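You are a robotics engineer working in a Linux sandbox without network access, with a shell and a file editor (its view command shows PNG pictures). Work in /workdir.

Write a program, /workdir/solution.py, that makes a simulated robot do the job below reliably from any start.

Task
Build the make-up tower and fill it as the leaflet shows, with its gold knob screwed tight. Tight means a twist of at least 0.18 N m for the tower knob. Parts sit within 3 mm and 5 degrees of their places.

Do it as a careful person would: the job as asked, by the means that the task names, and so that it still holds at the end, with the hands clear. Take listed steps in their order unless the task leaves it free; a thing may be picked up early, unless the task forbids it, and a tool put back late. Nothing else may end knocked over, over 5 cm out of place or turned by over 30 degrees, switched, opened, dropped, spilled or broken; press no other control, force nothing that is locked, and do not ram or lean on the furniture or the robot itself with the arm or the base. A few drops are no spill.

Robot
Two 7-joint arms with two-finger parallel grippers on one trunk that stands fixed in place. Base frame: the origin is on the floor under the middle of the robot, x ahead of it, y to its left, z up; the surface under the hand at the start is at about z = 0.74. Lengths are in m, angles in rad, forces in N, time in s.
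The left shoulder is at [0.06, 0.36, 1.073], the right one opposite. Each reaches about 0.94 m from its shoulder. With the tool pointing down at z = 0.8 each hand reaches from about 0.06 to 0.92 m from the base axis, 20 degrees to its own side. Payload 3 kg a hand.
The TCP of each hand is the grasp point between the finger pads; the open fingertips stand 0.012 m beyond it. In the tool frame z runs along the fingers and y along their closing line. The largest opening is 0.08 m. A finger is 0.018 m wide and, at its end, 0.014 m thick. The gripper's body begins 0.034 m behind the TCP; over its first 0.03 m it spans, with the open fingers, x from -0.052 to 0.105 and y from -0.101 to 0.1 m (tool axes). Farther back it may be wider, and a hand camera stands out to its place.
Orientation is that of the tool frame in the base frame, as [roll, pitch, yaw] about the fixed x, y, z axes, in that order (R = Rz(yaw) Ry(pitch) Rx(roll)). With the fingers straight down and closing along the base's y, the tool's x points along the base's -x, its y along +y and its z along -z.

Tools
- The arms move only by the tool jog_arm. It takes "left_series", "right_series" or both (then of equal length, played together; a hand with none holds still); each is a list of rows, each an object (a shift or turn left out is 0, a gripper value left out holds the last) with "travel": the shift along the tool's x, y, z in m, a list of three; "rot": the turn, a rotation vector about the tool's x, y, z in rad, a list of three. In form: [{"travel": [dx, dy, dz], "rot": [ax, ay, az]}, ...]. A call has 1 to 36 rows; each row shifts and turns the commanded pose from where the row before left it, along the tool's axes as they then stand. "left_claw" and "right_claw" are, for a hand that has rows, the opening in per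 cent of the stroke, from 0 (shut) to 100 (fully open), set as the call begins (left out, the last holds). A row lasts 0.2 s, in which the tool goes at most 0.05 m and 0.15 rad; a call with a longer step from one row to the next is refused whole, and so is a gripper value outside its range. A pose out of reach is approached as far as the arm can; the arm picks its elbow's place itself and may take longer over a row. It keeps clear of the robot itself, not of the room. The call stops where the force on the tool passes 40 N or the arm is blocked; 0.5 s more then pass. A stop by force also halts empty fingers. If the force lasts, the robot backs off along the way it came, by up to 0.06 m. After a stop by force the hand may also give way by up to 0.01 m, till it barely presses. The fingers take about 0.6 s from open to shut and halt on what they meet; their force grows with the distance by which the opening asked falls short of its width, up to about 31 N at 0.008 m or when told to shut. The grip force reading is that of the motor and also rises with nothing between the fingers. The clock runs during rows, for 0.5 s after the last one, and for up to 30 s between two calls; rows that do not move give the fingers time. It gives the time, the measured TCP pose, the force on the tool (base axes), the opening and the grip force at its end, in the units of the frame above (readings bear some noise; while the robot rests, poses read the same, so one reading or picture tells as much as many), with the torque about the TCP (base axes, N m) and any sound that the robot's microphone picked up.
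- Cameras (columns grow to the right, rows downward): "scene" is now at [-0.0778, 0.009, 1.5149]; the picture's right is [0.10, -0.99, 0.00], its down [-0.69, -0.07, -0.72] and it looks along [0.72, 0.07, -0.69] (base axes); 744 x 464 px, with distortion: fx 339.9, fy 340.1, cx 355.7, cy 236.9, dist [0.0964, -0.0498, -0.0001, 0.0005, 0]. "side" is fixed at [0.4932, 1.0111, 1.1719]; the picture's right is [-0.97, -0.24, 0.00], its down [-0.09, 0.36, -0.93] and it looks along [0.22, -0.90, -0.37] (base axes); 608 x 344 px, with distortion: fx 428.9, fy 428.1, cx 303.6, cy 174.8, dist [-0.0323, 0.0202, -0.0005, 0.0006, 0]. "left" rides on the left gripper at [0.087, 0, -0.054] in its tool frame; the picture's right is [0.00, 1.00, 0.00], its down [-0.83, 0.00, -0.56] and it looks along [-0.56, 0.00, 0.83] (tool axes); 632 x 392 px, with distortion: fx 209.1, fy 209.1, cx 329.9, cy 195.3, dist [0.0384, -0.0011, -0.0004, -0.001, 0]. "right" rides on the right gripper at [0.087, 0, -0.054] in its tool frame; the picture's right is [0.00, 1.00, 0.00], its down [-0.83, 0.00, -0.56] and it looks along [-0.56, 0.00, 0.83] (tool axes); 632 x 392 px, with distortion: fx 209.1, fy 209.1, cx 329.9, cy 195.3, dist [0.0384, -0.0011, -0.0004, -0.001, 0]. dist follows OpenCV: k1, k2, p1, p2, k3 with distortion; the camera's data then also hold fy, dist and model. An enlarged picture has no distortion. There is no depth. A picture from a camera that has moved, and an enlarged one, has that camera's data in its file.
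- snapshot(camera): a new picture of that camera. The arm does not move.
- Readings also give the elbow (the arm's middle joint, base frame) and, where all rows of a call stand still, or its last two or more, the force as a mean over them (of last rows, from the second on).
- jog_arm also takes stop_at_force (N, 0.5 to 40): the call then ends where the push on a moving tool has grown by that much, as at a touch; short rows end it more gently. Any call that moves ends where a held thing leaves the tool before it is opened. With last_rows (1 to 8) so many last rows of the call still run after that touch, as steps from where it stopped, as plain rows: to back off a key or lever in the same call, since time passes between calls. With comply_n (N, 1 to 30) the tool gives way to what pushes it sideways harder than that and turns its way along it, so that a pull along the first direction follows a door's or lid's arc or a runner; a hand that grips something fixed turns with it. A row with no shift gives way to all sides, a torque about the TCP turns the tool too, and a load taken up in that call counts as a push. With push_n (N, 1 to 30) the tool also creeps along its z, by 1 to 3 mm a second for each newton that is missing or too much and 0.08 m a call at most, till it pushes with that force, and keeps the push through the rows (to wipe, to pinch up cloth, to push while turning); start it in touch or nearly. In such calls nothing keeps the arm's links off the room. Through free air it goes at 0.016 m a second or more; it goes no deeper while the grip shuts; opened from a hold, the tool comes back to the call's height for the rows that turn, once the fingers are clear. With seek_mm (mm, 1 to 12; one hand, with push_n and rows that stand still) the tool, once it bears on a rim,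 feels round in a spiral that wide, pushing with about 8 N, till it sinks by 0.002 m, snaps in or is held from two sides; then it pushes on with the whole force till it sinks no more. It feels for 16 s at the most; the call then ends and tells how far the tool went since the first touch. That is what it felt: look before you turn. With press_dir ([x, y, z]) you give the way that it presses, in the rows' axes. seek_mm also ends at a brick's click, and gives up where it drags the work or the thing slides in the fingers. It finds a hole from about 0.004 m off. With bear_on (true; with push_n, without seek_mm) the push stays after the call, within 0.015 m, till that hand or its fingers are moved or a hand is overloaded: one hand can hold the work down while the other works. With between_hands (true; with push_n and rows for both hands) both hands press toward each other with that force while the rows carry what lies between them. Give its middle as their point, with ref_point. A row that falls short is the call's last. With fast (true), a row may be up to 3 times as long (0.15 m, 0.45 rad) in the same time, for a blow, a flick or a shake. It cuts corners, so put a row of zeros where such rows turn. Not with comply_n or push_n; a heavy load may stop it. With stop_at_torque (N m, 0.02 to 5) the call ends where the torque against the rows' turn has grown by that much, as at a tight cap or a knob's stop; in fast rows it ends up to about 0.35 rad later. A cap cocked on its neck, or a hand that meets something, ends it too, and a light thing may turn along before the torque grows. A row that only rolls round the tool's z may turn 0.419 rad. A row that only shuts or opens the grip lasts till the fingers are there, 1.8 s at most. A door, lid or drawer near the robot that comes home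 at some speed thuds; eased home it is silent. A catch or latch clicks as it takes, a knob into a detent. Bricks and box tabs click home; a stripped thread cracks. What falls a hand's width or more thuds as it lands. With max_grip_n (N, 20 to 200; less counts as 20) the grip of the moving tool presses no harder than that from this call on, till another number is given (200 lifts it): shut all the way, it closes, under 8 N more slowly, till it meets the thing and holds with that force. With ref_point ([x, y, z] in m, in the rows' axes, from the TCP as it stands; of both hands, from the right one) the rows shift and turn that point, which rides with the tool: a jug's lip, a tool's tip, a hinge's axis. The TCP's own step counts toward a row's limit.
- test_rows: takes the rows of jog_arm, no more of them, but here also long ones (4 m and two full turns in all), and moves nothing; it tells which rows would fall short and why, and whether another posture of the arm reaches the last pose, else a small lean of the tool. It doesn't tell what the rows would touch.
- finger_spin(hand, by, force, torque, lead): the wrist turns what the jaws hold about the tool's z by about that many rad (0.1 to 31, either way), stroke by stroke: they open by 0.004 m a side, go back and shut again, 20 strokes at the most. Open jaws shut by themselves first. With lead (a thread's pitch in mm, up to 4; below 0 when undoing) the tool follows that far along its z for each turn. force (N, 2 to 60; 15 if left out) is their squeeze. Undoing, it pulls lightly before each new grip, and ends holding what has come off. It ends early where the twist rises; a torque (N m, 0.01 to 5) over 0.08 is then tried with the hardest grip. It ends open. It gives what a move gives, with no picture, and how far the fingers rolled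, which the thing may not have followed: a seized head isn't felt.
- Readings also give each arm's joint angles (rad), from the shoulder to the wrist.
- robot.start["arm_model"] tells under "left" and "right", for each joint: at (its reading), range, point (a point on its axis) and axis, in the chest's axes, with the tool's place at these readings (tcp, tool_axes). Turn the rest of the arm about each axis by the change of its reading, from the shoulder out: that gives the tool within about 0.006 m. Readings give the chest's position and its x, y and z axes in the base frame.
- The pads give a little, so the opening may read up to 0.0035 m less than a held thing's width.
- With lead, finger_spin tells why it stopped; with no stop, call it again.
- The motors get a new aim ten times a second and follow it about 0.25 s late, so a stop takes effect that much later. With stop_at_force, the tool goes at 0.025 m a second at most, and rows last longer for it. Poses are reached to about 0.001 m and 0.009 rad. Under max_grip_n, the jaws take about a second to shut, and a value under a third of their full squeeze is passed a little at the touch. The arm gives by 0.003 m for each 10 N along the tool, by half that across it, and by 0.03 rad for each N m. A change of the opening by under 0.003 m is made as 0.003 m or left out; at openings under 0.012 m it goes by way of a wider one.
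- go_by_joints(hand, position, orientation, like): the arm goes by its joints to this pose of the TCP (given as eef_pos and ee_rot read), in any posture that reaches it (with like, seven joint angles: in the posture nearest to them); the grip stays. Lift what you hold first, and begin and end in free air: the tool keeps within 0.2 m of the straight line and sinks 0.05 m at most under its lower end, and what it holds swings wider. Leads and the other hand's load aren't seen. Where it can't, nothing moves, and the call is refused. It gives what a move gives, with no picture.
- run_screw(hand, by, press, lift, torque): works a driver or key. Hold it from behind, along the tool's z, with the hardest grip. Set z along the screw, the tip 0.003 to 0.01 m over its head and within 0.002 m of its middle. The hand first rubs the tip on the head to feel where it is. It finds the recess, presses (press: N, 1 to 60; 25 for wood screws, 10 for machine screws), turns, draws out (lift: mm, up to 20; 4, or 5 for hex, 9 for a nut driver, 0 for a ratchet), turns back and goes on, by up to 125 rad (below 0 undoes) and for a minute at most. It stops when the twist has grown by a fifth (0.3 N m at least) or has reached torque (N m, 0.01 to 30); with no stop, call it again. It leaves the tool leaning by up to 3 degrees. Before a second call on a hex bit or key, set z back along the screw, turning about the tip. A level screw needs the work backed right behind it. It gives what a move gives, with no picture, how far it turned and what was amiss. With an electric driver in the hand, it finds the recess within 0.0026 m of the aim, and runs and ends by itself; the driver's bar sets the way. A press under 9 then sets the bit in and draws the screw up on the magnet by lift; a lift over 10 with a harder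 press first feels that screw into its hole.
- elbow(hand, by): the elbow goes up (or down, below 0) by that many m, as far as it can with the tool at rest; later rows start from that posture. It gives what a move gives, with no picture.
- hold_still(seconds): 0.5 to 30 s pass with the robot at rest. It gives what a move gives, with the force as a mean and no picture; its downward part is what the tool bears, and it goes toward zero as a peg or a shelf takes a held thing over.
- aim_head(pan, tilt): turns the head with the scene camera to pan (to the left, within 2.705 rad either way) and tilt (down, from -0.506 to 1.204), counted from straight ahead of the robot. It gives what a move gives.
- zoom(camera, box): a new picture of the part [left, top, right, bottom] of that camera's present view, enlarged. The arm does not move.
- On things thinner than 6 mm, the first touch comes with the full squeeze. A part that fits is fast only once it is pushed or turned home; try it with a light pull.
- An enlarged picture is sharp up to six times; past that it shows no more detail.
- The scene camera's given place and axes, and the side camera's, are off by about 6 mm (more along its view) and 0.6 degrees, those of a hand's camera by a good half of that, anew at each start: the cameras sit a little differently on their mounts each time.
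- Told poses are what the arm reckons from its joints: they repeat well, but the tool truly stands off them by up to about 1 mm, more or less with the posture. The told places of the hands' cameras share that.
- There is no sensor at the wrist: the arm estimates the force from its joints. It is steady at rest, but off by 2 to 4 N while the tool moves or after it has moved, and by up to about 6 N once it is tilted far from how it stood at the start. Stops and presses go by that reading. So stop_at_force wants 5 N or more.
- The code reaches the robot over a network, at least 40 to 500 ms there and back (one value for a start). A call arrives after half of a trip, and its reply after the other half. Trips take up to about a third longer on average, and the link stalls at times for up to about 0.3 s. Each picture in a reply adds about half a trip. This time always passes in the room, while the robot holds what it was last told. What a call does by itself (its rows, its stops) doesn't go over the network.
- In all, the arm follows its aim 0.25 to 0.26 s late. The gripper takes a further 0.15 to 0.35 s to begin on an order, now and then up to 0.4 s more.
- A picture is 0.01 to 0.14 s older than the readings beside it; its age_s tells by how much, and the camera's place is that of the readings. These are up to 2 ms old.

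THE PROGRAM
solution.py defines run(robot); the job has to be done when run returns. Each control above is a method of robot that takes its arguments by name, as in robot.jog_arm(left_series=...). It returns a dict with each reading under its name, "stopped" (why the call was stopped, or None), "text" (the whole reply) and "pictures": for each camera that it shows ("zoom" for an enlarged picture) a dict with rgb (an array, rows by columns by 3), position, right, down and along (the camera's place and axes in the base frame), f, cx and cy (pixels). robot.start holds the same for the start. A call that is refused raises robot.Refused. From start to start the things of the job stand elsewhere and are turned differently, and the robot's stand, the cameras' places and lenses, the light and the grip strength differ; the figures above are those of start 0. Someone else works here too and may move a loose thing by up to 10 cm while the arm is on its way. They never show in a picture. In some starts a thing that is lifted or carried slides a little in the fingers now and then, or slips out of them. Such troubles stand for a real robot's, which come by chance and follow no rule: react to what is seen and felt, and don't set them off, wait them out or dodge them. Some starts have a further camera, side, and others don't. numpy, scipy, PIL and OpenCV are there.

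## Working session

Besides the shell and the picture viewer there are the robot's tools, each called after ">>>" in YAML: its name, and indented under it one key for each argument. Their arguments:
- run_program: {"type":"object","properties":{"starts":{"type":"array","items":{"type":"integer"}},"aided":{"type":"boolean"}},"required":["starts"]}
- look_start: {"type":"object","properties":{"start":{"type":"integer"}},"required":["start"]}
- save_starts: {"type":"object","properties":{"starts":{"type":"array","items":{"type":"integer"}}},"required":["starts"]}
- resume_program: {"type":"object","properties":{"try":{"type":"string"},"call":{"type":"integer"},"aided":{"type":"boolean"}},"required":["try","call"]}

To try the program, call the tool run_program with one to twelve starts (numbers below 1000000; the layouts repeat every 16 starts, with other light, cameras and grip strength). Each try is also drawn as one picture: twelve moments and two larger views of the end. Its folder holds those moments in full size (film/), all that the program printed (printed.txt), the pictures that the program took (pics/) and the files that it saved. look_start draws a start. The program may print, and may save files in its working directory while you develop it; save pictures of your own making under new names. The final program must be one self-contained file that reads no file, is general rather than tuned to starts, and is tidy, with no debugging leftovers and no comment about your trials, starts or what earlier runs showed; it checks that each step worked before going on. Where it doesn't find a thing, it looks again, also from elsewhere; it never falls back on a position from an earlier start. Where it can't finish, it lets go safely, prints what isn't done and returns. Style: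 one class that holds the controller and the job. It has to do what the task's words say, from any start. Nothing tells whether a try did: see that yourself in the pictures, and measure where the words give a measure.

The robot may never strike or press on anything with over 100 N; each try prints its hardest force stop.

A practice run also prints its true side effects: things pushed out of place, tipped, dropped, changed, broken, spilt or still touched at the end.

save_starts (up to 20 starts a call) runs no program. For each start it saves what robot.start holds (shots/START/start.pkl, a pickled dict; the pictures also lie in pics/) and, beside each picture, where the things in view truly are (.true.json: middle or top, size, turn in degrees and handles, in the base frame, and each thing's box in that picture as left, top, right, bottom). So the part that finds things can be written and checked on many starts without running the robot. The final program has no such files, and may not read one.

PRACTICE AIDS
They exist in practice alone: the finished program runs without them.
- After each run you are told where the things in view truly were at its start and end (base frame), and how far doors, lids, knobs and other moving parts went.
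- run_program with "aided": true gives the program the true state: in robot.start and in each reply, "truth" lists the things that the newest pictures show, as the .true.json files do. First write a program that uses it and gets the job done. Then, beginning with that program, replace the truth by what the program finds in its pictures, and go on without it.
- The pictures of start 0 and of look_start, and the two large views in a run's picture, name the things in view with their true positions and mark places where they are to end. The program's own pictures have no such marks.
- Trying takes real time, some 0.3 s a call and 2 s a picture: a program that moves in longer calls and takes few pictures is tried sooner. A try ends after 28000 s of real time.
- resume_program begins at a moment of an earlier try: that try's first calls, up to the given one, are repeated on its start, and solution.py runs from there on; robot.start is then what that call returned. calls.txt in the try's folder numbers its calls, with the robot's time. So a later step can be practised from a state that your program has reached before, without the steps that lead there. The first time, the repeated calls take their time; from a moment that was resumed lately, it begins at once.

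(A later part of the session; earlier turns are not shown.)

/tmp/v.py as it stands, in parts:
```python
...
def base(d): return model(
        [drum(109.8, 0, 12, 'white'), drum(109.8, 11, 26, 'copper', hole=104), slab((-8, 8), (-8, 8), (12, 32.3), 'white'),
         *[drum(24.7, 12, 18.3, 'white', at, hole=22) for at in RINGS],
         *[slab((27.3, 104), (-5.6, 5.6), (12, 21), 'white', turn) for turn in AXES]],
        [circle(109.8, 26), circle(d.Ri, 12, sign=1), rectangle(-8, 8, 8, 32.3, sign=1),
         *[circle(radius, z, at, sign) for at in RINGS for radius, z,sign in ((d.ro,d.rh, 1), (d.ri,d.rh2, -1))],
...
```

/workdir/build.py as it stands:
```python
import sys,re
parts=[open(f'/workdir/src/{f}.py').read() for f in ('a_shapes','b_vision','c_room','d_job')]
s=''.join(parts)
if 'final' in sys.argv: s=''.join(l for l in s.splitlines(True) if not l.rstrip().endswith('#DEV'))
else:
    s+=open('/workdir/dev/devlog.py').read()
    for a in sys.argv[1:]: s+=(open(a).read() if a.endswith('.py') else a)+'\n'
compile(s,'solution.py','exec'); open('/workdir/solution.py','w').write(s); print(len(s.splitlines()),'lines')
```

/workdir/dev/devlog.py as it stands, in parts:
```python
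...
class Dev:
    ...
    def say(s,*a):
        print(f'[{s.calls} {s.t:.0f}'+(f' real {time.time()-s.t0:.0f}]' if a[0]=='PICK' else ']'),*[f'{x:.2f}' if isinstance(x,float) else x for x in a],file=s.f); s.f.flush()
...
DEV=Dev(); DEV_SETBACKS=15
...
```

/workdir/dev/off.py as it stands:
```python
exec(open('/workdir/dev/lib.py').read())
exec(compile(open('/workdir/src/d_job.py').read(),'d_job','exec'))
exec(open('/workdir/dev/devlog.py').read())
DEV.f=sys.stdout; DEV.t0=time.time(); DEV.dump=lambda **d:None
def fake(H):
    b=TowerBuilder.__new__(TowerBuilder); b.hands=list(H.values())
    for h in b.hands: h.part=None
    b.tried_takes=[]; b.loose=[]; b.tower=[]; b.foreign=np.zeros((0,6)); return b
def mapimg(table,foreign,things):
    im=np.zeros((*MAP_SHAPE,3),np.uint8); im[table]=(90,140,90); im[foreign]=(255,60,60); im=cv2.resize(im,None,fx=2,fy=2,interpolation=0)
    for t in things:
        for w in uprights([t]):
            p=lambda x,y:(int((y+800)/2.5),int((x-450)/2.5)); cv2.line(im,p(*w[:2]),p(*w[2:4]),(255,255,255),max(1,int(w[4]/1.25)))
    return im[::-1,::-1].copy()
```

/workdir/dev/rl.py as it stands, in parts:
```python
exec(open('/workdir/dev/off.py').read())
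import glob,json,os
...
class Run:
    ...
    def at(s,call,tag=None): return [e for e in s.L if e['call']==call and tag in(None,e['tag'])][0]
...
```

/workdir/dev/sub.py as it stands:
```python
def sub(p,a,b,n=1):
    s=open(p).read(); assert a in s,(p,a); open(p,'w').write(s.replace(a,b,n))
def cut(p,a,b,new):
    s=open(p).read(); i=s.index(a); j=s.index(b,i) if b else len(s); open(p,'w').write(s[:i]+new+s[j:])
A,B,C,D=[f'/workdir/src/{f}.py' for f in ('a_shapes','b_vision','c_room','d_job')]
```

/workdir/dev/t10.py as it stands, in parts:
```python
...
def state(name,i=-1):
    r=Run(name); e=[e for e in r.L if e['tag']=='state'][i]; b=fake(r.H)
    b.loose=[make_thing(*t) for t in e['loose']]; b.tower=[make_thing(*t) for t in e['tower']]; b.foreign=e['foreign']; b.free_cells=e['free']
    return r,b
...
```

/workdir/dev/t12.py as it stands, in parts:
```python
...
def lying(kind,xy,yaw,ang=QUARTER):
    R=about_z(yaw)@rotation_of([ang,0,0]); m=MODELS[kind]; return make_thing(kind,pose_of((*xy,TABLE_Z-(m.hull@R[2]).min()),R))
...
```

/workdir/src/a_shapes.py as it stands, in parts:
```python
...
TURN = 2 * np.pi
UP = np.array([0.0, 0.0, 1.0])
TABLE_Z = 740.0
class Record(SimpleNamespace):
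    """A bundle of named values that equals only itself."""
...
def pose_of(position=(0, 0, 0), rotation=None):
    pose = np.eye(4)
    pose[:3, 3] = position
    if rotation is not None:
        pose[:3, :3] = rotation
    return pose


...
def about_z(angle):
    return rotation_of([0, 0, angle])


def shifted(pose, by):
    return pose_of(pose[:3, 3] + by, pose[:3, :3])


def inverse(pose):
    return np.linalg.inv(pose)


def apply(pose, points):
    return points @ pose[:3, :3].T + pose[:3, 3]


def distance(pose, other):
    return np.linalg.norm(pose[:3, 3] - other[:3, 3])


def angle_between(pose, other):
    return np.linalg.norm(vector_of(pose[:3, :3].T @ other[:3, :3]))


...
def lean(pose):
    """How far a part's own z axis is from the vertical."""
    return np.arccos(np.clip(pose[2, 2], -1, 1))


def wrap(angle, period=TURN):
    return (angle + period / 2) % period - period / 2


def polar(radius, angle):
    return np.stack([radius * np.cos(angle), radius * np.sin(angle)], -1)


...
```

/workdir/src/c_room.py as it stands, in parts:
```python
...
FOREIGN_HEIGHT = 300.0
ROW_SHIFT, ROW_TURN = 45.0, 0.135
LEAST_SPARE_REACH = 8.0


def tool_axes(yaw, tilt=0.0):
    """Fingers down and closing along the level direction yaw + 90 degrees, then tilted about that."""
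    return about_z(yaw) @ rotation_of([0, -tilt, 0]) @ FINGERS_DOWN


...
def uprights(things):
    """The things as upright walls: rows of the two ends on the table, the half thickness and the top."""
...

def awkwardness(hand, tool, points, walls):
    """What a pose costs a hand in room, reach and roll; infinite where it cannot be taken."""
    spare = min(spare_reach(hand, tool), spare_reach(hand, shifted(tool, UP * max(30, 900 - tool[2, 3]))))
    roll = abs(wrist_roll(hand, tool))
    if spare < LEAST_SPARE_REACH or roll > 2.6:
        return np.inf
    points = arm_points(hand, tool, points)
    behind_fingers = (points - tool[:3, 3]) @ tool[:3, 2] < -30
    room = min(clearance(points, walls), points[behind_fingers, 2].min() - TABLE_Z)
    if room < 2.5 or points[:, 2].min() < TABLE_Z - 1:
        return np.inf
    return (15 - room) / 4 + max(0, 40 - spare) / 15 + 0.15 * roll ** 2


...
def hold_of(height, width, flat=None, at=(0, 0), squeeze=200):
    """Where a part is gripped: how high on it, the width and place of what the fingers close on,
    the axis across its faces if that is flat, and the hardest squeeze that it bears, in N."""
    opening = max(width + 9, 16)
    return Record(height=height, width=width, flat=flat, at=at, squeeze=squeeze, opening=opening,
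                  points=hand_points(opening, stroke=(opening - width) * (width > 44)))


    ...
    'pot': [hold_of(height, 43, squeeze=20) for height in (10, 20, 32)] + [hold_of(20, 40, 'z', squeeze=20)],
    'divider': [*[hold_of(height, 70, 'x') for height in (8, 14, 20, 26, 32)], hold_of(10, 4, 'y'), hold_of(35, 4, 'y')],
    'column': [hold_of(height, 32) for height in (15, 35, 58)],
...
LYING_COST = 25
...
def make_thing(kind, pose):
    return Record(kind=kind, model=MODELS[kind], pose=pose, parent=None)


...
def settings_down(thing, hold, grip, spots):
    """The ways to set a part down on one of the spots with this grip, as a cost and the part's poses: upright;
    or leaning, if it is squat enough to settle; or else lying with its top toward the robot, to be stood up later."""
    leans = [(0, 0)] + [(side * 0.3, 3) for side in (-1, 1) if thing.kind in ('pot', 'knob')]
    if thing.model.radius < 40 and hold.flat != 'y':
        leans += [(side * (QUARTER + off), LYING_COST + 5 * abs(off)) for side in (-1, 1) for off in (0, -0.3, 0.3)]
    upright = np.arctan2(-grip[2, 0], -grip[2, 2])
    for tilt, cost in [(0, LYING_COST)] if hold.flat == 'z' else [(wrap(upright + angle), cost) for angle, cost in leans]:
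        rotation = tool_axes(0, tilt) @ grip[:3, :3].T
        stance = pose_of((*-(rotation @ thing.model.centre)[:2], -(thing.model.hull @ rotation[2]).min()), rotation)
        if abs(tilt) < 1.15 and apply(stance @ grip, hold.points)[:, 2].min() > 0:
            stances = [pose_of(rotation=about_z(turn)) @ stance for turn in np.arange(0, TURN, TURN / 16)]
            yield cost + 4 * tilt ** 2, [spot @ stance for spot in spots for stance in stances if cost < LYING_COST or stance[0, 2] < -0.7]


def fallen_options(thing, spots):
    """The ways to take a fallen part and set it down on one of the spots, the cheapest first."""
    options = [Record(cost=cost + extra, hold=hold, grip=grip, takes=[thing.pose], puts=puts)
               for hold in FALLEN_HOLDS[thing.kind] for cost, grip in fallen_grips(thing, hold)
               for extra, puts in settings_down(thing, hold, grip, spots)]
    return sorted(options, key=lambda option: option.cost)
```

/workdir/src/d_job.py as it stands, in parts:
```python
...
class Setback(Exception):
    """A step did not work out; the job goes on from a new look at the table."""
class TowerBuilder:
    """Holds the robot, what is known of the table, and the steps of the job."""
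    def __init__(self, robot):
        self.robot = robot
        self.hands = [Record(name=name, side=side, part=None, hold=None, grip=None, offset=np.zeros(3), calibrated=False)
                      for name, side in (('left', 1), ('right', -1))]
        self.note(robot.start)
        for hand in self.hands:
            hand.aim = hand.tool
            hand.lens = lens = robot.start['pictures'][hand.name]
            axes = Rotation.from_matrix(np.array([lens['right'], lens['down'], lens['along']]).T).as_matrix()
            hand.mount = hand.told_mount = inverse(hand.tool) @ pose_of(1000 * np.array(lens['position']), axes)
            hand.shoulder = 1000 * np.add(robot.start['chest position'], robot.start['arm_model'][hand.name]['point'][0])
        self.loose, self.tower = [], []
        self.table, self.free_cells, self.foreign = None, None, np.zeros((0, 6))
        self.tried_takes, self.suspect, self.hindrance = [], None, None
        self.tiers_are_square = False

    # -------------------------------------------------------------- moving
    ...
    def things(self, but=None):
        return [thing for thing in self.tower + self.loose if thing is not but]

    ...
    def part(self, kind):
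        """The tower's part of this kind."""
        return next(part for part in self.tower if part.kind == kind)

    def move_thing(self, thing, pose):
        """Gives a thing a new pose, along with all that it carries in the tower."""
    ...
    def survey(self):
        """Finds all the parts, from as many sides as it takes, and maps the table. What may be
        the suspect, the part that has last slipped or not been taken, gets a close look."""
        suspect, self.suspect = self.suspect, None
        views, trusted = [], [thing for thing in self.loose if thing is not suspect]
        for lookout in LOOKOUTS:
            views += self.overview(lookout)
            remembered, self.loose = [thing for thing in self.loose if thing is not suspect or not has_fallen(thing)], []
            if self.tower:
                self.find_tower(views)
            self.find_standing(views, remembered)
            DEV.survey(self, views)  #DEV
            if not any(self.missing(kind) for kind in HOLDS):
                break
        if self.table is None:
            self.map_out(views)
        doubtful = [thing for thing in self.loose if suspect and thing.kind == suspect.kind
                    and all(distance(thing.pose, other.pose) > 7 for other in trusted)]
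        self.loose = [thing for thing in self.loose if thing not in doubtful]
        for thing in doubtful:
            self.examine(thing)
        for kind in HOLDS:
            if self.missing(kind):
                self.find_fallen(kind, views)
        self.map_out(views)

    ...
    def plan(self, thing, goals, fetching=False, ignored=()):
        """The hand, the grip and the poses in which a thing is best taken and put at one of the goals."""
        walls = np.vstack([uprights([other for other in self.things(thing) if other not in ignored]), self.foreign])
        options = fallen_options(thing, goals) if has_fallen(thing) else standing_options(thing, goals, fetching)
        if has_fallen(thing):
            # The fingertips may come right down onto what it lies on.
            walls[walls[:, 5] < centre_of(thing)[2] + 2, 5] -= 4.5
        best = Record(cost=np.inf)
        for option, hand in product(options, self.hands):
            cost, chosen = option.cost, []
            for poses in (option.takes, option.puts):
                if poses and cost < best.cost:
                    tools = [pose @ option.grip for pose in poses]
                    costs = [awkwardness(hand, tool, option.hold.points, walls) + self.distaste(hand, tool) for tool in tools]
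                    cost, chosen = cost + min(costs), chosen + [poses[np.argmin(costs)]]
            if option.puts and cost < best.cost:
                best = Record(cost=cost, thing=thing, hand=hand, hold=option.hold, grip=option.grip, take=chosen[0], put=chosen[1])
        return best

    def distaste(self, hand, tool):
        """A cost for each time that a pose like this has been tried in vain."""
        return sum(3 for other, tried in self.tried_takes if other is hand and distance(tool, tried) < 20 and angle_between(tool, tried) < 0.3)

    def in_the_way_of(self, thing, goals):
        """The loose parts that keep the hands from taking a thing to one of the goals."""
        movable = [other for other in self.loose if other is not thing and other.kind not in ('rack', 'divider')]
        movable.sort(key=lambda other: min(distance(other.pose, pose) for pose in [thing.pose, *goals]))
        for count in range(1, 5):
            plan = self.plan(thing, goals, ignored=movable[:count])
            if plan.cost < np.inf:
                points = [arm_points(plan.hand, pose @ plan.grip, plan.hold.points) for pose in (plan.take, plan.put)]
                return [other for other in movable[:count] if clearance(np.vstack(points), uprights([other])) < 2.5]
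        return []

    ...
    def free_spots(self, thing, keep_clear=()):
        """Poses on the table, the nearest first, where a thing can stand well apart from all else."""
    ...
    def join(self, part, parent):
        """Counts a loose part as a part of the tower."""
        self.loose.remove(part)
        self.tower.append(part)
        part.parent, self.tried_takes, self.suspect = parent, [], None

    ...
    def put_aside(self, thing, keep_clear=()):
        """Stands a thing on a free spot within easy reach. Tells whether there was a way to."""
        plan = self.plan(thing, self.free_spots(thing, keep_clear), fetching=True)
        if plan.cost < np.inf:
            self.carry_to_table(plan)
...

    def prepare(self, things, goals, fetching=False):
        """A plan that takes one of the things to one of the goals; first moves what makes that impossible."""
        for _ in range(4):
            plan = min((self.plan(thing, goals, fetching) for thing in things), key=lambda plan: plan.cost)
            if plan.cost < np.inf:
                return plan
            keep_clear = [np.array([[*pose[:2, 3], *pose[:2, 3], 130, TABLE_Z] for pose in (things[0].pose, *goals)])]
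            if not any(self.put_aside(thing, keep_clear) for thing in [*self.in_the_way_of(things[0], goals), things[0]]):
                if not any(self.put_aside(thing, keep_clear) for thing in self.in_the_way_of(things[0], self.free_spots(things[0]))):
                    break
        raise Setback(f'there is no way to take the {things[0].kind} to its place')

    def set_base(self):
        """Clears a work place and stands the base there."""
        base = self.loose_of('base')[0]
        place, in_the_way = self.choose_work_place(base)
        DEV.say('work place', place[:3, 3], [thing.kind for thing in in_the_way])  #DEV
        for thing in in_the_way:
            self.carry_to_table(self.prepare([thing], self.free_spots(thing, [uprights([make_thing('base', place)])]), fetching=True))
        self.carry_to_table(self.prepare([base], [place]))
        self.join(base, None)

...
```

```bash
cd /workdir && python - <<'E'
import sys
sys.path.insert(0,'dev')
from sub import *
sub(D,'''        doubtful = [thing for thing in self.loose if suspect and thing.kind == suspect.kind
                    and all(distance(thing.pose, other.pose) > 7 for other in trusted)]''','''        doubtful = [thing for thing in self.loose if suspect and thing.kind == suspect.kind
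                    and all(distance(thing.pose, other.pose) > 7 for other in trusted if other.kind == thing.kind)]''')
sub(C,", hold_of(35, 4, 'y')],",", hold_of(35, 4, 'y'), hold_of(22.7, 45.4, 'z')],")
cut(C,"    upright = np.arctan2(-grip[2, 0]","        rotation = tool_axes(0, tilt) @ grip",'''    upright, face_up = (np.arctan2(-grip[axis, 0], -grip[axis, 2]) for axis in (2, 1))
    tilts = [(wrap(upright + angle), cost) for angle, cost in leans]
    if hold.flat == 'z':
        tilts = [(wrap(face_up, np.pi) if thing.kind == 'divider' else 0, LYING_COST + 3)]
    for tilt, cost in tilts:
''')
sub(C,"ROW_SHIFT, ROW_TURN = 45.0, 0.135\n","ROW_SHIFT, ROW_TURN = 45.0, 0.135\nUSUAL_ROOM, TIGHT_ROOM = 2.5, 0.8\n")
sub(C,"def awkwardness(hand, tool, points, walls):","def awkwardness(hand, tool, points, walls, least_room=USUAL_ROOM):")
sub(C,"if room < 2.5 or","if room < least_room or")
sub(C,'''def fallen_options(thing, spots):''','''def righting_trouble(hand, shape, pose, points, walls):
    """What it will cost a hand to get at a part from its top, if that is put down lying."""
    if lean(pose) < 1:
        return 0
    tool = pose_of(apply(pose, shape.centre) + 15 * UP, tool_axes(np.arctan2(-pose[1, 2], -pose[0, 2]), 0.5))
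    return min(10, awkwardness(hand, tool, points, walls))


def fallen_options(thing, spots):''')
cut(D,"        best = Record(cost=np.inf)\n        for option, hand in product(options","    def distaste",'''        best = Record(cost=np.inf)
        for option, hand in product(options, self.hands):
            if option.cost >= best.cost or not option.puts:
                continue
            points = option.hold.points
            takes = [self.trouble(hand, pose @ option.grip, points, walls) for pose in option.takes]
            if option.cost + min(takes) >= best.cost:
                continue
            puts = [self.trouble(hand, pose @ option.grip, points, walls) + righting_trouble(hand, thing.model, pose, points, walls)
                    for pose in option.puts]
            cost = option.cost + min(takes) + min(puts)
            if cost < best.cost:
                best = Record(cost=cost, thing=thing, hand=hand, hold=option.hold, grip=option.grip,
                              take=option.takes[np.argmin(takes)], put=option.puts[np.argmin(puts)])
        return best

''')
cut(D,"    def distaste","    def in_the_way_of",'''    def trouble(self, hand, tool, points, walls):
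        """What a pose costs a hand; more for each time that one like it has been tried in vain."""
        tries = sum(other is hand and distance(tool, tried) < 20 and angle_between(tool, tried) < 0.3 for other, tried in self.tried_takes)
        return awkwardness(hand, tool, points, walls, self.least_room) + 3 * tries

''')
sub(D,"uprights([other])) < 2.5]","uprights([other])) < self.least_room]")
sub(D,"        self.tiers_are_square = False\n","        self.least_room, self.tiers_are_square = USUAL_ROOM, False\n")
sub(D,"part.parent, self.tried_takes, self.suspect = parent, [], None","part.parent, self.tried_takes, self.suspect, self.least_room = parent, [], None, USUAL_ROOM")
cut(D,"    def prepare(self, things","    def set_base",'''    def clear_way(self, things, goals):
        """Puts aside something that keeps one of the things from the goals, or that thing itself. Tells whether it could."""
        for thing in things:
            keep_clear = [np.array([[*pose[:2, 3], *pose[:2, 3], 130, TABLE_Z] for pose in (thing.pose, *goals)])]
            if any(self.put_aside(other, keep_clear) for other in [*self.in_the_way_of(thing, goals), thing]):
                return True
            if any(self.put_aside(other, keep_clear) for other in self.in_the_way_of(thing, self.free_spots(thing))):
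                return True
        return False

    def prepare(self, things, goals, fetching=False):
        """A plan that takes one of the things to one of the goals. First moves what makes that
        impossible; where nothing can be moved, the hands make do with less room."""
        for _ in range(6):
            plan = min((self.plan(thing, goals, fetching) for thing in things), key=lambda plan: plan.cost)
            if plan.cost < np.inf:
                return plan
            if not self.clear_way(things, goals):
                if self.least_room == TIGHT_ROOM:
                    break
                self.least_room = TIGHT_ROOM
        raise Setback(f'there is no way to take the {things[0].kind} to its place')

''')
sub('dev/off.py',"b.tried_takes=[];","b.tried_takes=[]; b.least_room=2.5;")
E
cat >> dev/t36.py <<'E'
        else: DEV.plan(b,p)
E
python dev/t36.py 025_start11 | cut -c1-250; cat > dev/t37.py <<'E'
__name__='x'
exec(open('/workdir/dev/t10.py').read())
for name,c in (('025_start10',253),('025_start3',288),('025_start1',285)):
    r,b=state(name,0); DEV.calls=0; e=r.at(c,'fallen'); th=make_thing('divider',e['pose'])
    b.loose=[make_thing(*o) for o in e['others']]+[th]; b.tower=[]
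    for i in range(2):
        t=time.time(); p=b.plan(th,b.free_spots(th),True); print('%.0fs'%(time.time()-t),end=' '); DEV.plan(b,p); th.pose=p.put
E
python dev/t37.py | cut -c1-200
```

```text
025_start11 [('rack', array([701., 296., 738.]), np.float64(3.12))]
[629.  291.7 747.2] [ 0.9  -0.42  0.1 ] [-0.42 -0.91 -0.04] 32.60562557981493
[0 0 real 2] PICK divider left [629. 292. 747.] -> [819. 518. 742.] h 22.70 z leans 1.61 1.57 tools 0.11 0.00 cost 32.61 tilt 1.57 yaws -0.43 -1.57
4s [0 0 real 4] PICK divider left [688. 235. 743.] -> [807. 506. 742.] h 32 x leans 1.57 1.27 tools 0.30 0.00 cost 30.85 tilt 1.27 yaws -1.68 -2.75
1s [0 0 real 5] PICK divider left [807. 506. 742.] -> [842. 492. 740.] h 32 x leans 1.27 0.00 tools 0.70 0.57 cost 4.59 tilt 0.57 yaws -2.75 -0.39
4s [0 0 real 9] PICK divider left [698. 205. 742.] -> [812. 466. 742.] h 32 x leans 1.56 1.27 tools 0.20 0.09 cost 31.48 tilt 1.36 yaws -1.70 -2.75
1s [0 0 real 10] PICK divider left [812. 466. 742.] -> [788. 458. 740.] h 32 x leans 1.27 0.00 tools 0.70 0.57 cost 4.54 tilt 0.57 yaws -2.75 -0.39
2s [0 0 real 12] PICK divider left [724. 204. 753.] -> [767. 489. 755.] h 20 x leans 1.69 1.87 tools 0.34 0.12 cost 31.13 tilt 1.99 yaws -0.53 -0.39
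1s [0 0 real 12] PICK divider left [767. 489. 755.] -> [767. 489. 755.] h 8 x leans 1.87 1.87 tools 0.00 0.00 cost 26.75 tilt 1.87 yaws -0.39 -0.39
```

```bash
cd /workdir && cat >> dev/drops.py <<'E'
SHIFT_AT={}
_bring2=TowerBuilder.bring
def _shifting(self,hand,goal,hover,guide=None):
    kind=hand.part.kind
    if guide and SHIFT_AT.get(kind)==sum(p.kind==kind for p in self.tower) and kind not in self.__dict__.setdefault('shifted',[]):
        self.shifted.append(kind); rng=np.random.default_rng(int(self.robot.start['pictures']['left']['rgb'].sum())+len(self.shifted)); base=self.tower[0]
        new=shifted(base.pose@pose_of(rotation=about_z(rng.uniform(-.3,.3))),np.r_[polar(rng.uniform(15,80),rng.uniform(0,TURN)),0])
        DEV.say('NOTE SHIFT',(new-base.pose)[:3,3]); goal=new@inverse(base.pose)@goal; self.move_thing(base,new)
    return _bring2(self,hand,goal,hover,guide)
TowerBuilder.bring=_shifting
E
python build.py dev/drops.py "DROP_KINDS=['pot','column']; DROP_EACH=2; DROP_OVER=1.0; DROP_SEED=7; DEV_SETBACKS=9; only('pot','column','large tier'); SHIFT_AT={'large tier':0}"
```

```text
2177 lines
```

>>> run_program:
  starts: [0,2,14,15,11]
  aided: true

```text
start 0: the program ran to its end; ended at 1796 s after 709 calls; force stops 0; side effects: mt shelf on the floor; picture: runs/026_start0/film.png
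truly, at the start (base frame, m): tower base middle [0.778, 0.111, 0.757], turned -89.0 degrees; cream pot middle [0.895, 0.514, 0.76], turned 74.0 degrees; divider middle [0.633, 0.514, 0.771], turned -2.0 degrees; cream pot middle [0.612, 0.227, 0.76], turned -6.0 degrees; divider middle [0.632, 0.479, 0.771], turned -2.0 degrees; cream pot middle [0.606, 0.093, 0.76], turned -17.0 degrees; divider middle [0.631, 0.444, 0.771], turned -2.0 degrees; cream pot middle [0.71, 0.329, 0.76], turned -41.0 degrees; divider middle [0.629, 0.409, 0.771], turned -2.0 degrees; tower column middle [0.656, -0.261, 0.784], turned -144.0 degrees; large tier middle [0.855, 0.354, 0.791], turned -90.0 degrees; small tier middle [0.935, -0.248, 0.755], turned -4.0 degrees; serum bottle middle [0.835, -0.312, 0.767], turned -13.0 degrees; black lipstick middle [0.696, -0.347, 0.774], turned -21.0 degrees; serum bottle middle [0.682, -0.106, 0.767], turned 134.0 degrees; black lipstick middle [0.661, -0.045, 0.774], turned 106.0 degrees
truly, at the end (base frame, m): tower base middle [0.658, 0.057, 0.757], turned -90.0 degrees; cream pot middle [0.704, 0.104, 0.772], turned -46.0 degrees; divider middle [0.633, 0.514, 0.771], turned -2.0 degrees; cream pot middle [0.611, 0.105, 0.772], turned 10.0 degrees; divider middle [0.632, 0.479, 0.771], turned -2.0 degrees; cream pot middle [0.704, 0.011, 0.772], turned 27.0 degrees; divider middle [0.631, 0.444, 0.771], turned -2.0 degrees; cream pot middle [0.611, 0.01, 0.772], turned 82.0 degrees; divider middle [0.629, 0.409, 0.771], turned -2.0 degrees; tower column middle [0.658, 0.058, 0.796], turned -90.0 degrees; large tier middle [0.147, 1.048, 0.051], turned -145.0 degrees; small tier middle [0.935, -0.248, 0.755], turned -4.0 degrees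; serum bottle middle [0.835, -0.312, 0.767], turned -13.0 degrees; black lipstick middle [0.696, -0.347, 0.774], turned -21.0 degrees; serum bottle middle [0.682, -0.106, 0.767], turned 134.0 degrees; black lipstick middle [0.663, -0.168, 0.774], turned 92.0 degrees
Setback: the pot has slipped out of the fingers.
Setback: the pot has slipped out of the fingers.
Setback: the column has slipped out of the fingers.
Setback: the large tier does not go into its place.
Setback: the right hand was stopped on its way: stopped in row 5 (right hand): the arm was blocked; the commanded pose is now the measured one.
Setback: the right hand was stopped on its way: stopped in row 5 (right hand): the arm was blocked; the commanded pose is now the measured one.
Setback: the right hand was stopped on its way: out of reach.
Setback: the right hand was stopped on its way: out of reach.
Setback: the right hand was stopped on its way: out of reach.
Setback: the right hand was stopped on its way: out of reach.
Setback: the right hand was stopped on its way: out of reach.
Setback: the right hand was stopped on its way: out of reach.
Not done: 4 x divider not in place, 1 x large tier not in place, 4 x bottle not in place, 1 x small tier not in place, 1 x knob not in place, 4 x lipstick not in place.

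start 2: the program ran to its end; ended at 2537 s after 977 calls; force stops 0; side effects: mt column on the floor; picture: runs/026_start2/film.png
truly, at the start (base frame, m): tower base middle [0.76, 0.053, 0.757], turned -78.0 degrees; cream pot middle [0.586, 0.017, 0.76], turned 168.0 degrees; divider middle [0.655, 0.51, 0.771], turned 15.0 degrees; cream pot middle [0.586, 0.16, 0.76], turned -4.0 degrees; divider middle [0.664, 0.476, 0.771], turned 15.0 degrees; cream pot middle [0.652, 0.307, 0.76], turned -98.0 degrees; divider middle [0.673, 0.442, 0.771], turned 15.0 degrees; cream pot middle [0.662, 0.234, 0.76], turned -74.0 degrees; divider middle [0.682, 0.408, 0.771], turned 15.0 degrees; tower column middle [0.783, -0.332, 0.784], turned -59.0 degrees; large tier middle [0.855, 0.305, 0.791], turned -93.0 degrees; small tier middle [0.903, -0.192, 0.755], turned 82.0 degrees; serum bottle middle [0.656, -0.147, 0.767], turned 36.0 degrees; black lipstick middle [0.732, -0.312, 0.774], turned 25.0 degrees; serum bottle middle [0.783, -0.396, 0.767], turned 172.0 degrees; black lipstick middle [0.58, -0.077, 0.774], turned 152.0 degrees
truly, at the end (base frame, m): tower base middle [0.673, 0.032, 0.757], turned 180.0 degrees; cream pot middle [0.72, 0.079, 0.772], turned -112.0 degrees; divider middle [0.655, 0.51, 0.771], turned 15.0 degrees; cream pot middle [0.719, -0.015, 0.772], turned 11.0 degrees; divider middle [0.664, 0.476, 0.771], turned 15.0 degrees; cream pot middle [0.626, -0.015, 0.772], turned 178.0 degrees; divider middle [0.673, 0.442, 0.771], turned 15.0 degrees; cream pot middle [0.626, 0.079, 0.772], turned -57.0 degrees; divider middle [0.682, 0.408, 0.771], turned 15.0 degrees; tower column middle [0.271, 0.06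, 0.016], turned -167.0 degrees; large tier middle [0.855, 0.305, 0.791], turned -93.0 degrees; small tier middle [0.903, -0.192, 0.755], turned 82.0 degrees; serum bottle middle [0.656, -0.147, 0.767], turned 36.0 degrees; black lipstick middle [0.732, -0.312, 0.774], turned 25.0 degrees; serum bottle middle [0.783, -0.396, 0.767], turned 172.0 degrees; black lipstick middle [0.63, -0.16, 0.75], turned 22.0 degrees
Setback: the pot is not where it was.
Setback: the base is not where it was.
Setback: the pot has slipped out of the fingers.
Setback: the pot has slipped out of the fingers.
Setback: the column has slipped out of the fingers.
Setback: no column is to be seen.
Setback: no column is to be seen.
Setback: no column is to be seen.
Setback: no column is to be seen.
Setback: no column is to be seen.
Not done: 4 x divider not in place, 1 x column not in place, 1 x large tier not in place, 4 x bottle not in place, 1 x small tier not in place, 1 x knob not in place, 4 x lipstick not in place.

start 14: the program ran to its end; ended at 1809 s after 717 calls; force stops 0; side effects: none; picture: runs/026_start14/film.png
truly, at the start (base frame, m): tower base middle [0.75, 0.006, 0.757], turned -95.0 degrees; cream pot middle [0.593, 0.238, 0.76], turned 57.0 degrees; divider middle [0.634, 0.423, 0.771], turned 22.0 degrees; cream pot middle [0.597, 0.169, 0.76], turned -87.0 degrees; divider middle [0.647, 0.391, 0.771], turned 22.0 degrees; cream pot middle [0.553, -0.034, 0.76], turned 128.0 degrees; divider middle [0.661, 0.359, 0.771], turned 22.0 degrees; cream pot middle [0.69, 0.177, 0.76], turned -47.0 degrees; divider middle [0.674, 0.326, 0.771], turned 22.0 degrees; tower column middle [0.626, -0.272, 0.784], turned 160.0 degrees; large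 tier middle [0.906, 0.272, 0.791], turned -148.0 degrees; small tier middle [0.88, -0.278, 0.755], turned -73.0 degrees; serum bottle middle [0.763, -0.408, 0.767], turned 139.0 degrees; black lipstick middle [0.783, -0.297, 0.774], turned -139.0 degrees; serum bottle middle [0.735, -0.245, 0.767], turned -149.0 degrees; black lipstick middle [0.588, 0.048, 0.774], turned -115.0 degrees
truly, at the end (base frame, m): tower base middle [0.723, -0.002, 0.757], turned -90.0 degrees; cream pot middle [0.769, 0.044, 0.772], turned -27.0 degrees; divider middle [0.634, 0.423, 0.771], turned 22.0 degrees; cream pot middle [0.769, -0.049, 0.772], turned -11.0 degrees; divider middle [0.647, 0.391, 0.771], turned 22.0 degrees; cream pot middle [0.675, -0.048, 0.772], turned 34.0 degrees; divider middle [0.661, 0.359, 0.771], turned 22.0 degrees; cream pot middle [0.675, 0.044, 0.772], turned -33.0 degrees; divider middle [0.674, 0.326, 0.771], turned 22.0 degrees; tower column middle [0.723, -0.002, 0.796], turned -90.0 degrees; large tier middle [0.723, -0.003, 0.873], turned 90.0 degrees; small tier middle [0.88, -0.278, 0.755], turned -73.0 degrees; serum bottle middle [0.763, -0.408, 0.767], turned 139.0 degrees; black lipstick middle [0.783, -0.297, 0.774], turned -139.0 degrees; serum bottle middle [0.735, -0.245, 0.767], turned -149.0 degrees; black lipstick middle [0.588, 0.048, 0.774], turned -115.0 degrees
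Setback: the pot has slipped out of the fingers.
Setback: the pot has slipped out of the fingers.
Setback: the column has slipped out of the fingers.
Setback: the large tier does not go into its place.
Not done: 4 x divider not in place, 4 x bottle not in place, 1 x small tier not in place, 1 x knob not in place, 4 x lipstick not in place.

start 15: the program ran to its end; ended at 2043 s after 664 calls; force stops 0; side effects: mt shelf is still touched; picture: runs/026_start15/film.png
truly, at the start (base frame, m): tower base middle [0.804, 0.08, 0.757], turned -80.0 degrees; cream pot middle [0.886, 0.466, 0.76], turned -72.0 degrees; divider middle [0.621, 0.498, 0.771], turned 27.0 degrees; cream pot middle [0.631, 0.159, 0.76], turned 47.0 degrees; divider middle [0.637, 0.467, 0.771], turned 27.0 degrees; cream pot middle [0.71, 0.327, 0.76], turned -93.0 degrees; divider middle [0.653, 0.436, 0.771], turned 27.0 degrees; cream pot middle [0.596, 0.306, 0.76], turned 76.0 degrees; divider middle [0.669, 0.404, 0.771], turned 27.0 degrees; tower column middle [0.615, -0.059, 0.784], turned 24.0 degrees; large tier middle [0.845, 0.317, 0.791], turned 177.0 degrees; small tier middle [0.906, -0.253, 0.755], turned -20.0 degrees; serum bottle middle [0.79, -0.447, 0.767], turned 16.0 degrees; black lipstick middle [0.676, -0.13, 0.774], turned 171.0 degrees; serum bottle middle [0.738, -0.207, 0.767], turned -26.0 degrees; black lipstick middle [0.688, -0.281, 0.774], turned 151.0 degrees
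truly, at the end (base frame, m): tower base middle [0.678, 0.012, 0.757], turned -180.0 degrees; cream pot middle [0.725, -0.034, 0.772], turned -150.0 degrees; divider middle [0.621, 0.498, 0.771], turned 27.0 degrees; cream pot middle [0.725, 0.059, 0.772], turned -28.0 degrees; divider middle [0.637, 0.467, 0.771], turned 27.0 degrees; cream pot middle [0.632, 0.058, 0.772], turned -93.0 degrees; divider middle [0.653, 0.436, 0.771], turned 27.0 degrees; cream pot middle [0.631, -0.035, 0.772], turned 2.0 degrees; divider middle [0.669, 0.404, 0.771], turned 27.0 degrees; tower column middle [0.679, 0.012, 0.796], turned 90.0 degrees; large tier middle [0.424, 0.396, 1.123], turned -174.0 degrees; small tier middle [0.906, -0.253, 0.755], turned -20.0 degrees; serum bottle middle [0.79, -0.447, 0.767], turned 16.0 degrees; black lipstick middle [0.676, -0.13, 0.774], turned 171.0 degrees; serum bottle middle [0.738, -0.207, 0.767], turned -26.0 degrees; black lipstick middle [0.688, -0.281, 0.774], turned 151.0 degrees
Setback: the pot has slipped out of the fingers.
Setback: the pot has slipped out of the fingers.
Setback: the column has slipped out of the fingers.
Setback: the large tier does not go into its place.
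Setback: the right hand was stopped on its way: stopped in row 5 (right hand): the arm was blocked; the commanded pose is now the measured one.
Setback: the right hand was stopped on its way: stopped in row 5 (right hand): the arm was blocked; the commanded pose is now the measured one.
Setback: the right hand was stopped on its way: stopped in row 5 (right hand): the arm was blocked; the commanded pose is now the measured one.
Setback: the right hand was stopped on its way: out of reach.
Setback: the right hand was stopped on its way: out of reach.
Setback: the right hand was stopped on its way: out of reach.
Setback: the right hand was stopped on its way: out of reach.
Setback: the right hand was stopped on its way: out of reach.
Not done: 4 x divider not in place, 1 x large tier not in place, 4 x bottle not in place, 1 x small tier not in place, 1 x knob not in place, 4 x lipstick not in place.

start 11: the program ran to its end; ended at 1331 s after 473 calls; force stops 0; side effects: none; picture: runs/026_start11/film.png
truly, at the start (base frame, m): tower base middle [0.802, -0.001, 0.757], turned 110.0 degrees; cream pot middle [0.612, 0.263, 0.76], turned -179.0 degrees; divider middle [0.702, 0.348, 0.771], turned -1.0 degrees; cream pot middle [0.61, -0.15, 0.76], turned 92.0 degrees; divider middle [0.701, 0.313, 0.771], turned -1.0 degrees; cream pot middle [0.779, 0.47, 0.76], turned 86.0 degrees; divider middle [0.7, 0.278, 0.771], turned -1.0 degrees; cream pot middle [0.617, 0.179, 0.76], turned 91.0 degrees; divider middle [0.699, 0.243, 0.771], turned -1.0 degrees; tower column middle [0.897, -0.207, 0.784], turned 50.0 degrees; large tier middle [0.858, 0.252, 0.791], turned -88.0 degrees; small tier middle [0.851, -0.309, 0.755], turned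 7.0 degrees; serum bottle middle [0.621, -0.068, 0.767], turned -105.0 degrees; black lipstick middle [0.863, -0.404, 0.774], turned -29.0 degrees; serum bottle middle [0.734, -0.347, 0.767], turned -47.0 degrees; black lipstick middle [0.727, -0.185, 0.774], turned 138.0 degrees
truly, at the end (base frame, m): tower base middle [0.663, 0.022, 0.757], turned -180.0 degrees; cream pot middle [0.615, -0.025, 0.772], turned -52.0 degrees; divider middle [0.702, 0.348, 0.771], turned -1.0 degrees; cream pot middle [0.709, 0.069, 0.772], turned 32.0 degrees; divider middle [0.701, 0.313, 0.771], turned -1.0 degrees; cream pot middle [0.616, 0.069, 0.772], turned 72.0 degrees; divider middle [0.7, 0.278, 0.771], turned -1.0 degrees; cream pot middle [0.71, -0.024, 0.772], turned 41.0 degrees; divider middle [0.699, 0.243, 0.771], turned -1.0 degrees; tower column middle [0.64, 0.006, 0.778], turned 41.0 degrees; large tier middle [0.858, 0.252, 0.791], turned -88.0 degrees; small tier middle [0.851, -0.309, 0.755], turned 7.0 degrees; serum bottle middle [0.667, -0.204, 0.767], turned -120.0 degrees; black lipstick middle [0.863, -0.404, 0.774], turned -29.0 degrees; serum bottle middle [0.734, -0.347, 0.767], turned -47.0 degrees; black lipstick middle [0.727, -0.185, 0.774], turned 138.0 degrees
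Setback: the pot has slipped out of the fingers.
Setback: the pot has slipped out of the fingers.
Setback: the column has slipped out of the fingers.
Setback: there is no way to take the column to its place.
Setback: there is no way to take the column to its place.
Setback: there is no way to take the column to its place.
Setback: there is no way to take the column to its place.
Setback: there is no way to take the column to its place.
Setback: there is no way to take the column to its place.
Setback: there is no way to take the column to its place.
Not done: 4 x divider not in place, 1 x column not in place, 1 x large tier not in place, 4 x bottle not in place, 1 x small tier not in place, 1 x knob not in place, 4 x lipstick not in place.
```

```bash
cd /workdir && python build.py final && python dev/dg.py 026 | cut -c1-520; grep SHIFT runs/026*/log.txt
```

```text
2062 lines
start0  potL. lipR. basL. potL. potL DROP@705,21,854
  !144 the pot has slipped out of the fingers [F199 pot 674,-2,778 z-0.1 0.62/0.66] potR{1.7>0.3,0.4>1.0}. [F234 pot 787,-462,740 z1.0 0.72/0.82] potL. potR DROP@618,-9,854 !269 [F323 pot 616,-6,759 z1.0 0.60/0.83] potR. potL~0.4. colR DROP@657,34,854
  !383 the column has slipped out of the fingers [F440 col 655,47,795 z-0.3 0.59/0.91] colL{1.8>1.6,0.0>0.3}. [F472 col 724,235,755 z0.0 0.74/0.89] colL{1.6>0.0,0.5>1.1}. [F504 col 673,277,740 z1.0 0.64/0.91] colL. larL~0.2(18.0)(18.0)(18.0)
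  !559 the large tier does not go into its place
  !601 the right hand was stopped on its way: stopped in  !644 [F695 div 597,476,776 z0.2 0.75/0.29]
  !696 the right hand was stopped on its way: out of reac !698 !700 !702 !704 !709
start11  botR. basR~0.4. potL. potL DROP@688,23,854
  !124 the pot has slipped out of the fingers [F179 pot 852,-4,760 z0.0 0.55/0.69] potL{1.5>0.3,0.4>0.8}. [F211 pot 664,516,740 z1.0 0.73/0.86] potL. potL DROP@615,38,855 !244 [F297 pot 626,-61,770 z0.4 0.70/0.67] potR{1.1>0.0,0.3>0.8}(-2.0) [F329 pot 656,-528,739 z1.0 0.68/0.69] potR. potL~0.2. colR~0.6 DROP@695,-9,855
  !389 the column has slipped out of the fingers [F444 col 668,-27,778 z-0.0 0.54/0.91]
  !444 there is no way to take the column to its place !451 !455 !459 !463 !467 !471
start14  basL. potR DROP@676,-49,854
  !78 the pot has slipped out of the fingers [F134 pot 686,-67,770 z0.3 0.54/0.78] [F147 pot 593,238,740 z1.0 0.69/0.89] potR{1.3>0.0,0.4>0.9}. [F182 pot 657,-523,739 z1.0 0.73/0.60] potL. potR. potR. potL DROP@755,58,856 !268 [F324 pot 755,59,760 z1.0 0.73/0.86] potL. colR DROP@720,-9,855
  !361 the column has slipped out of the fingers [F416 col 743,-54,779 z-0.1 0.65/0.81] colR{1.6>1.6,0.1>0.2}. [F449 col 696,-503,755 z0.0 0.71/0.85] colR{1.6>0.0,0.5>1.1}. [F481 col 677,-532,739 z1.0 0.63/0.87] colR. larL~0.6(17.9)(18.2)(17.8)
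  !538 the large tier does not go into its place [F591 div 656,-72,792 z-0.6 -0.35/0.34] [F603 div 629,51,771 z-0.1 -0.34/0.26] [F615 div 854,-132,757 z0.8 -0.25/0.15] [F627 div 672,70,794 z-0.9 -0.41/0.30] [F639 div 688,-3,787 z-0.1 -0.28/0.34] [F651 lip 820,-72,743 z0.5 -0.27/0.14] [F663 lip 698,-10,755 z0.9 -0.44/0.28] [F675 lip 589,48,740 z1.0 0.48/0.70]<SLID@680>. larL~0.4.
start15  colR. basL~0.2. potL. potL. potL DROP@630,-17,854
  !145 the pot has slipped out of the fingers [F200 pot 632,-15,759 z1.0 0.51/0.90] potR. potL~0.4 DROP@765,89,854 !236 [F292 pot 722,201,762 z0.0 0.44/0.76] potL{1.6>0.3,0.6>0.7}. [F326 pot 724,201,740 z1.0 0.72/0.87] potL. colR DROP@678,-49,854
  !361 the column has slipped out of the fingers [F416 col 679,-49,762 z1.0 0.64/0.90] colR. larL~0.2(17.1)(17.4)(17.4)
  !474 the large tier does not go into its place
  !519 the right hand was stopped on its way: stopped in  !563 !605
  !653 the right hand was stopped on its way: out of reac !655 !657 !659 !664
start2  potL
  !54 the pot is not where it was [F78 pot 610,82,740 z1.0 0.73/0.91] potL. basL
  !106 the base is not where it was [F130 bas 759,54,740 z1.0 0.71/0.92] basL. potL. potL DROP@705,50,854
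  !185 the pot has slipped out of the fingers [F240 pot 710,62,772 z0.2 0.58/0.81] potL{1.4>0.0,0.6>0.8}. [F272 pot 657,292,740 z1.0 0.74/0.93] potL. potL. potL DROP@722,107,855 !328 [F382 pot 685,84,782 z-0.1 0.63/0.77] potR{1.7>0.3,0.4>1.0}<SLID@396>. [F418 pot 655,256,740 z1.0 0.74/0.94] potL. colR DROP@686,-17,853
  !454 the column has slipped out of the fingers [F510 col 626,510,769 z-0.0 -0.26/0.40] [F524 col 723,-261,728 z1.0 -0.37/0.20] [F538 col 646,453,798 z-0.5 -0.26/0.33] [F550 col 673,425,809 z-0.9 -0.38/0.46] [F565 lip 617,-129,749 z-0.0 0.72/0.80]
  !565 no column is to be seen [F617 col 709,478,748 z-0.2 -0.01/0.54] [F629 col 636,395,744 z0.4 0.14/0.34] [F644 col 727,-256,732 z1.0 -0.40/0.23] [F657 col 653,-151,709 z1.0 -0.29/0.34] [F669 lip 617,-129,749 z0.0 0.75/0.78] !669 [F722 col 632,513,770 z-0.1 -0.20/0.39] [F734 col 639,397,741 z0.5 -0.12/0.31] [F748 col 655,-95,740 z1.0 -0.33/0.28] [F760 col 720,-262,707 z1.0 -0.06/0.26] [F772 lip 617,-129,750 z0.0 0.74/0.77] !772 [F824 col 644,392,763 z0.0 -0.33/0.34] [F838 col 699,-95,742 z0.9 -0.35/0.29] [F850 c
runs/026_start0/log.txt:[535 1219] NOTE SHIFT [ -4.   -18.31   0.  ]
runs/026_start14/log.txt:[513 1294] NOTE SHIFT [-28.72   7.15   0.  ]
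runs/026_start15/log.txt:[450 1235] NOTE SHIFT [ 25.66 -40.52   0.  ]
```

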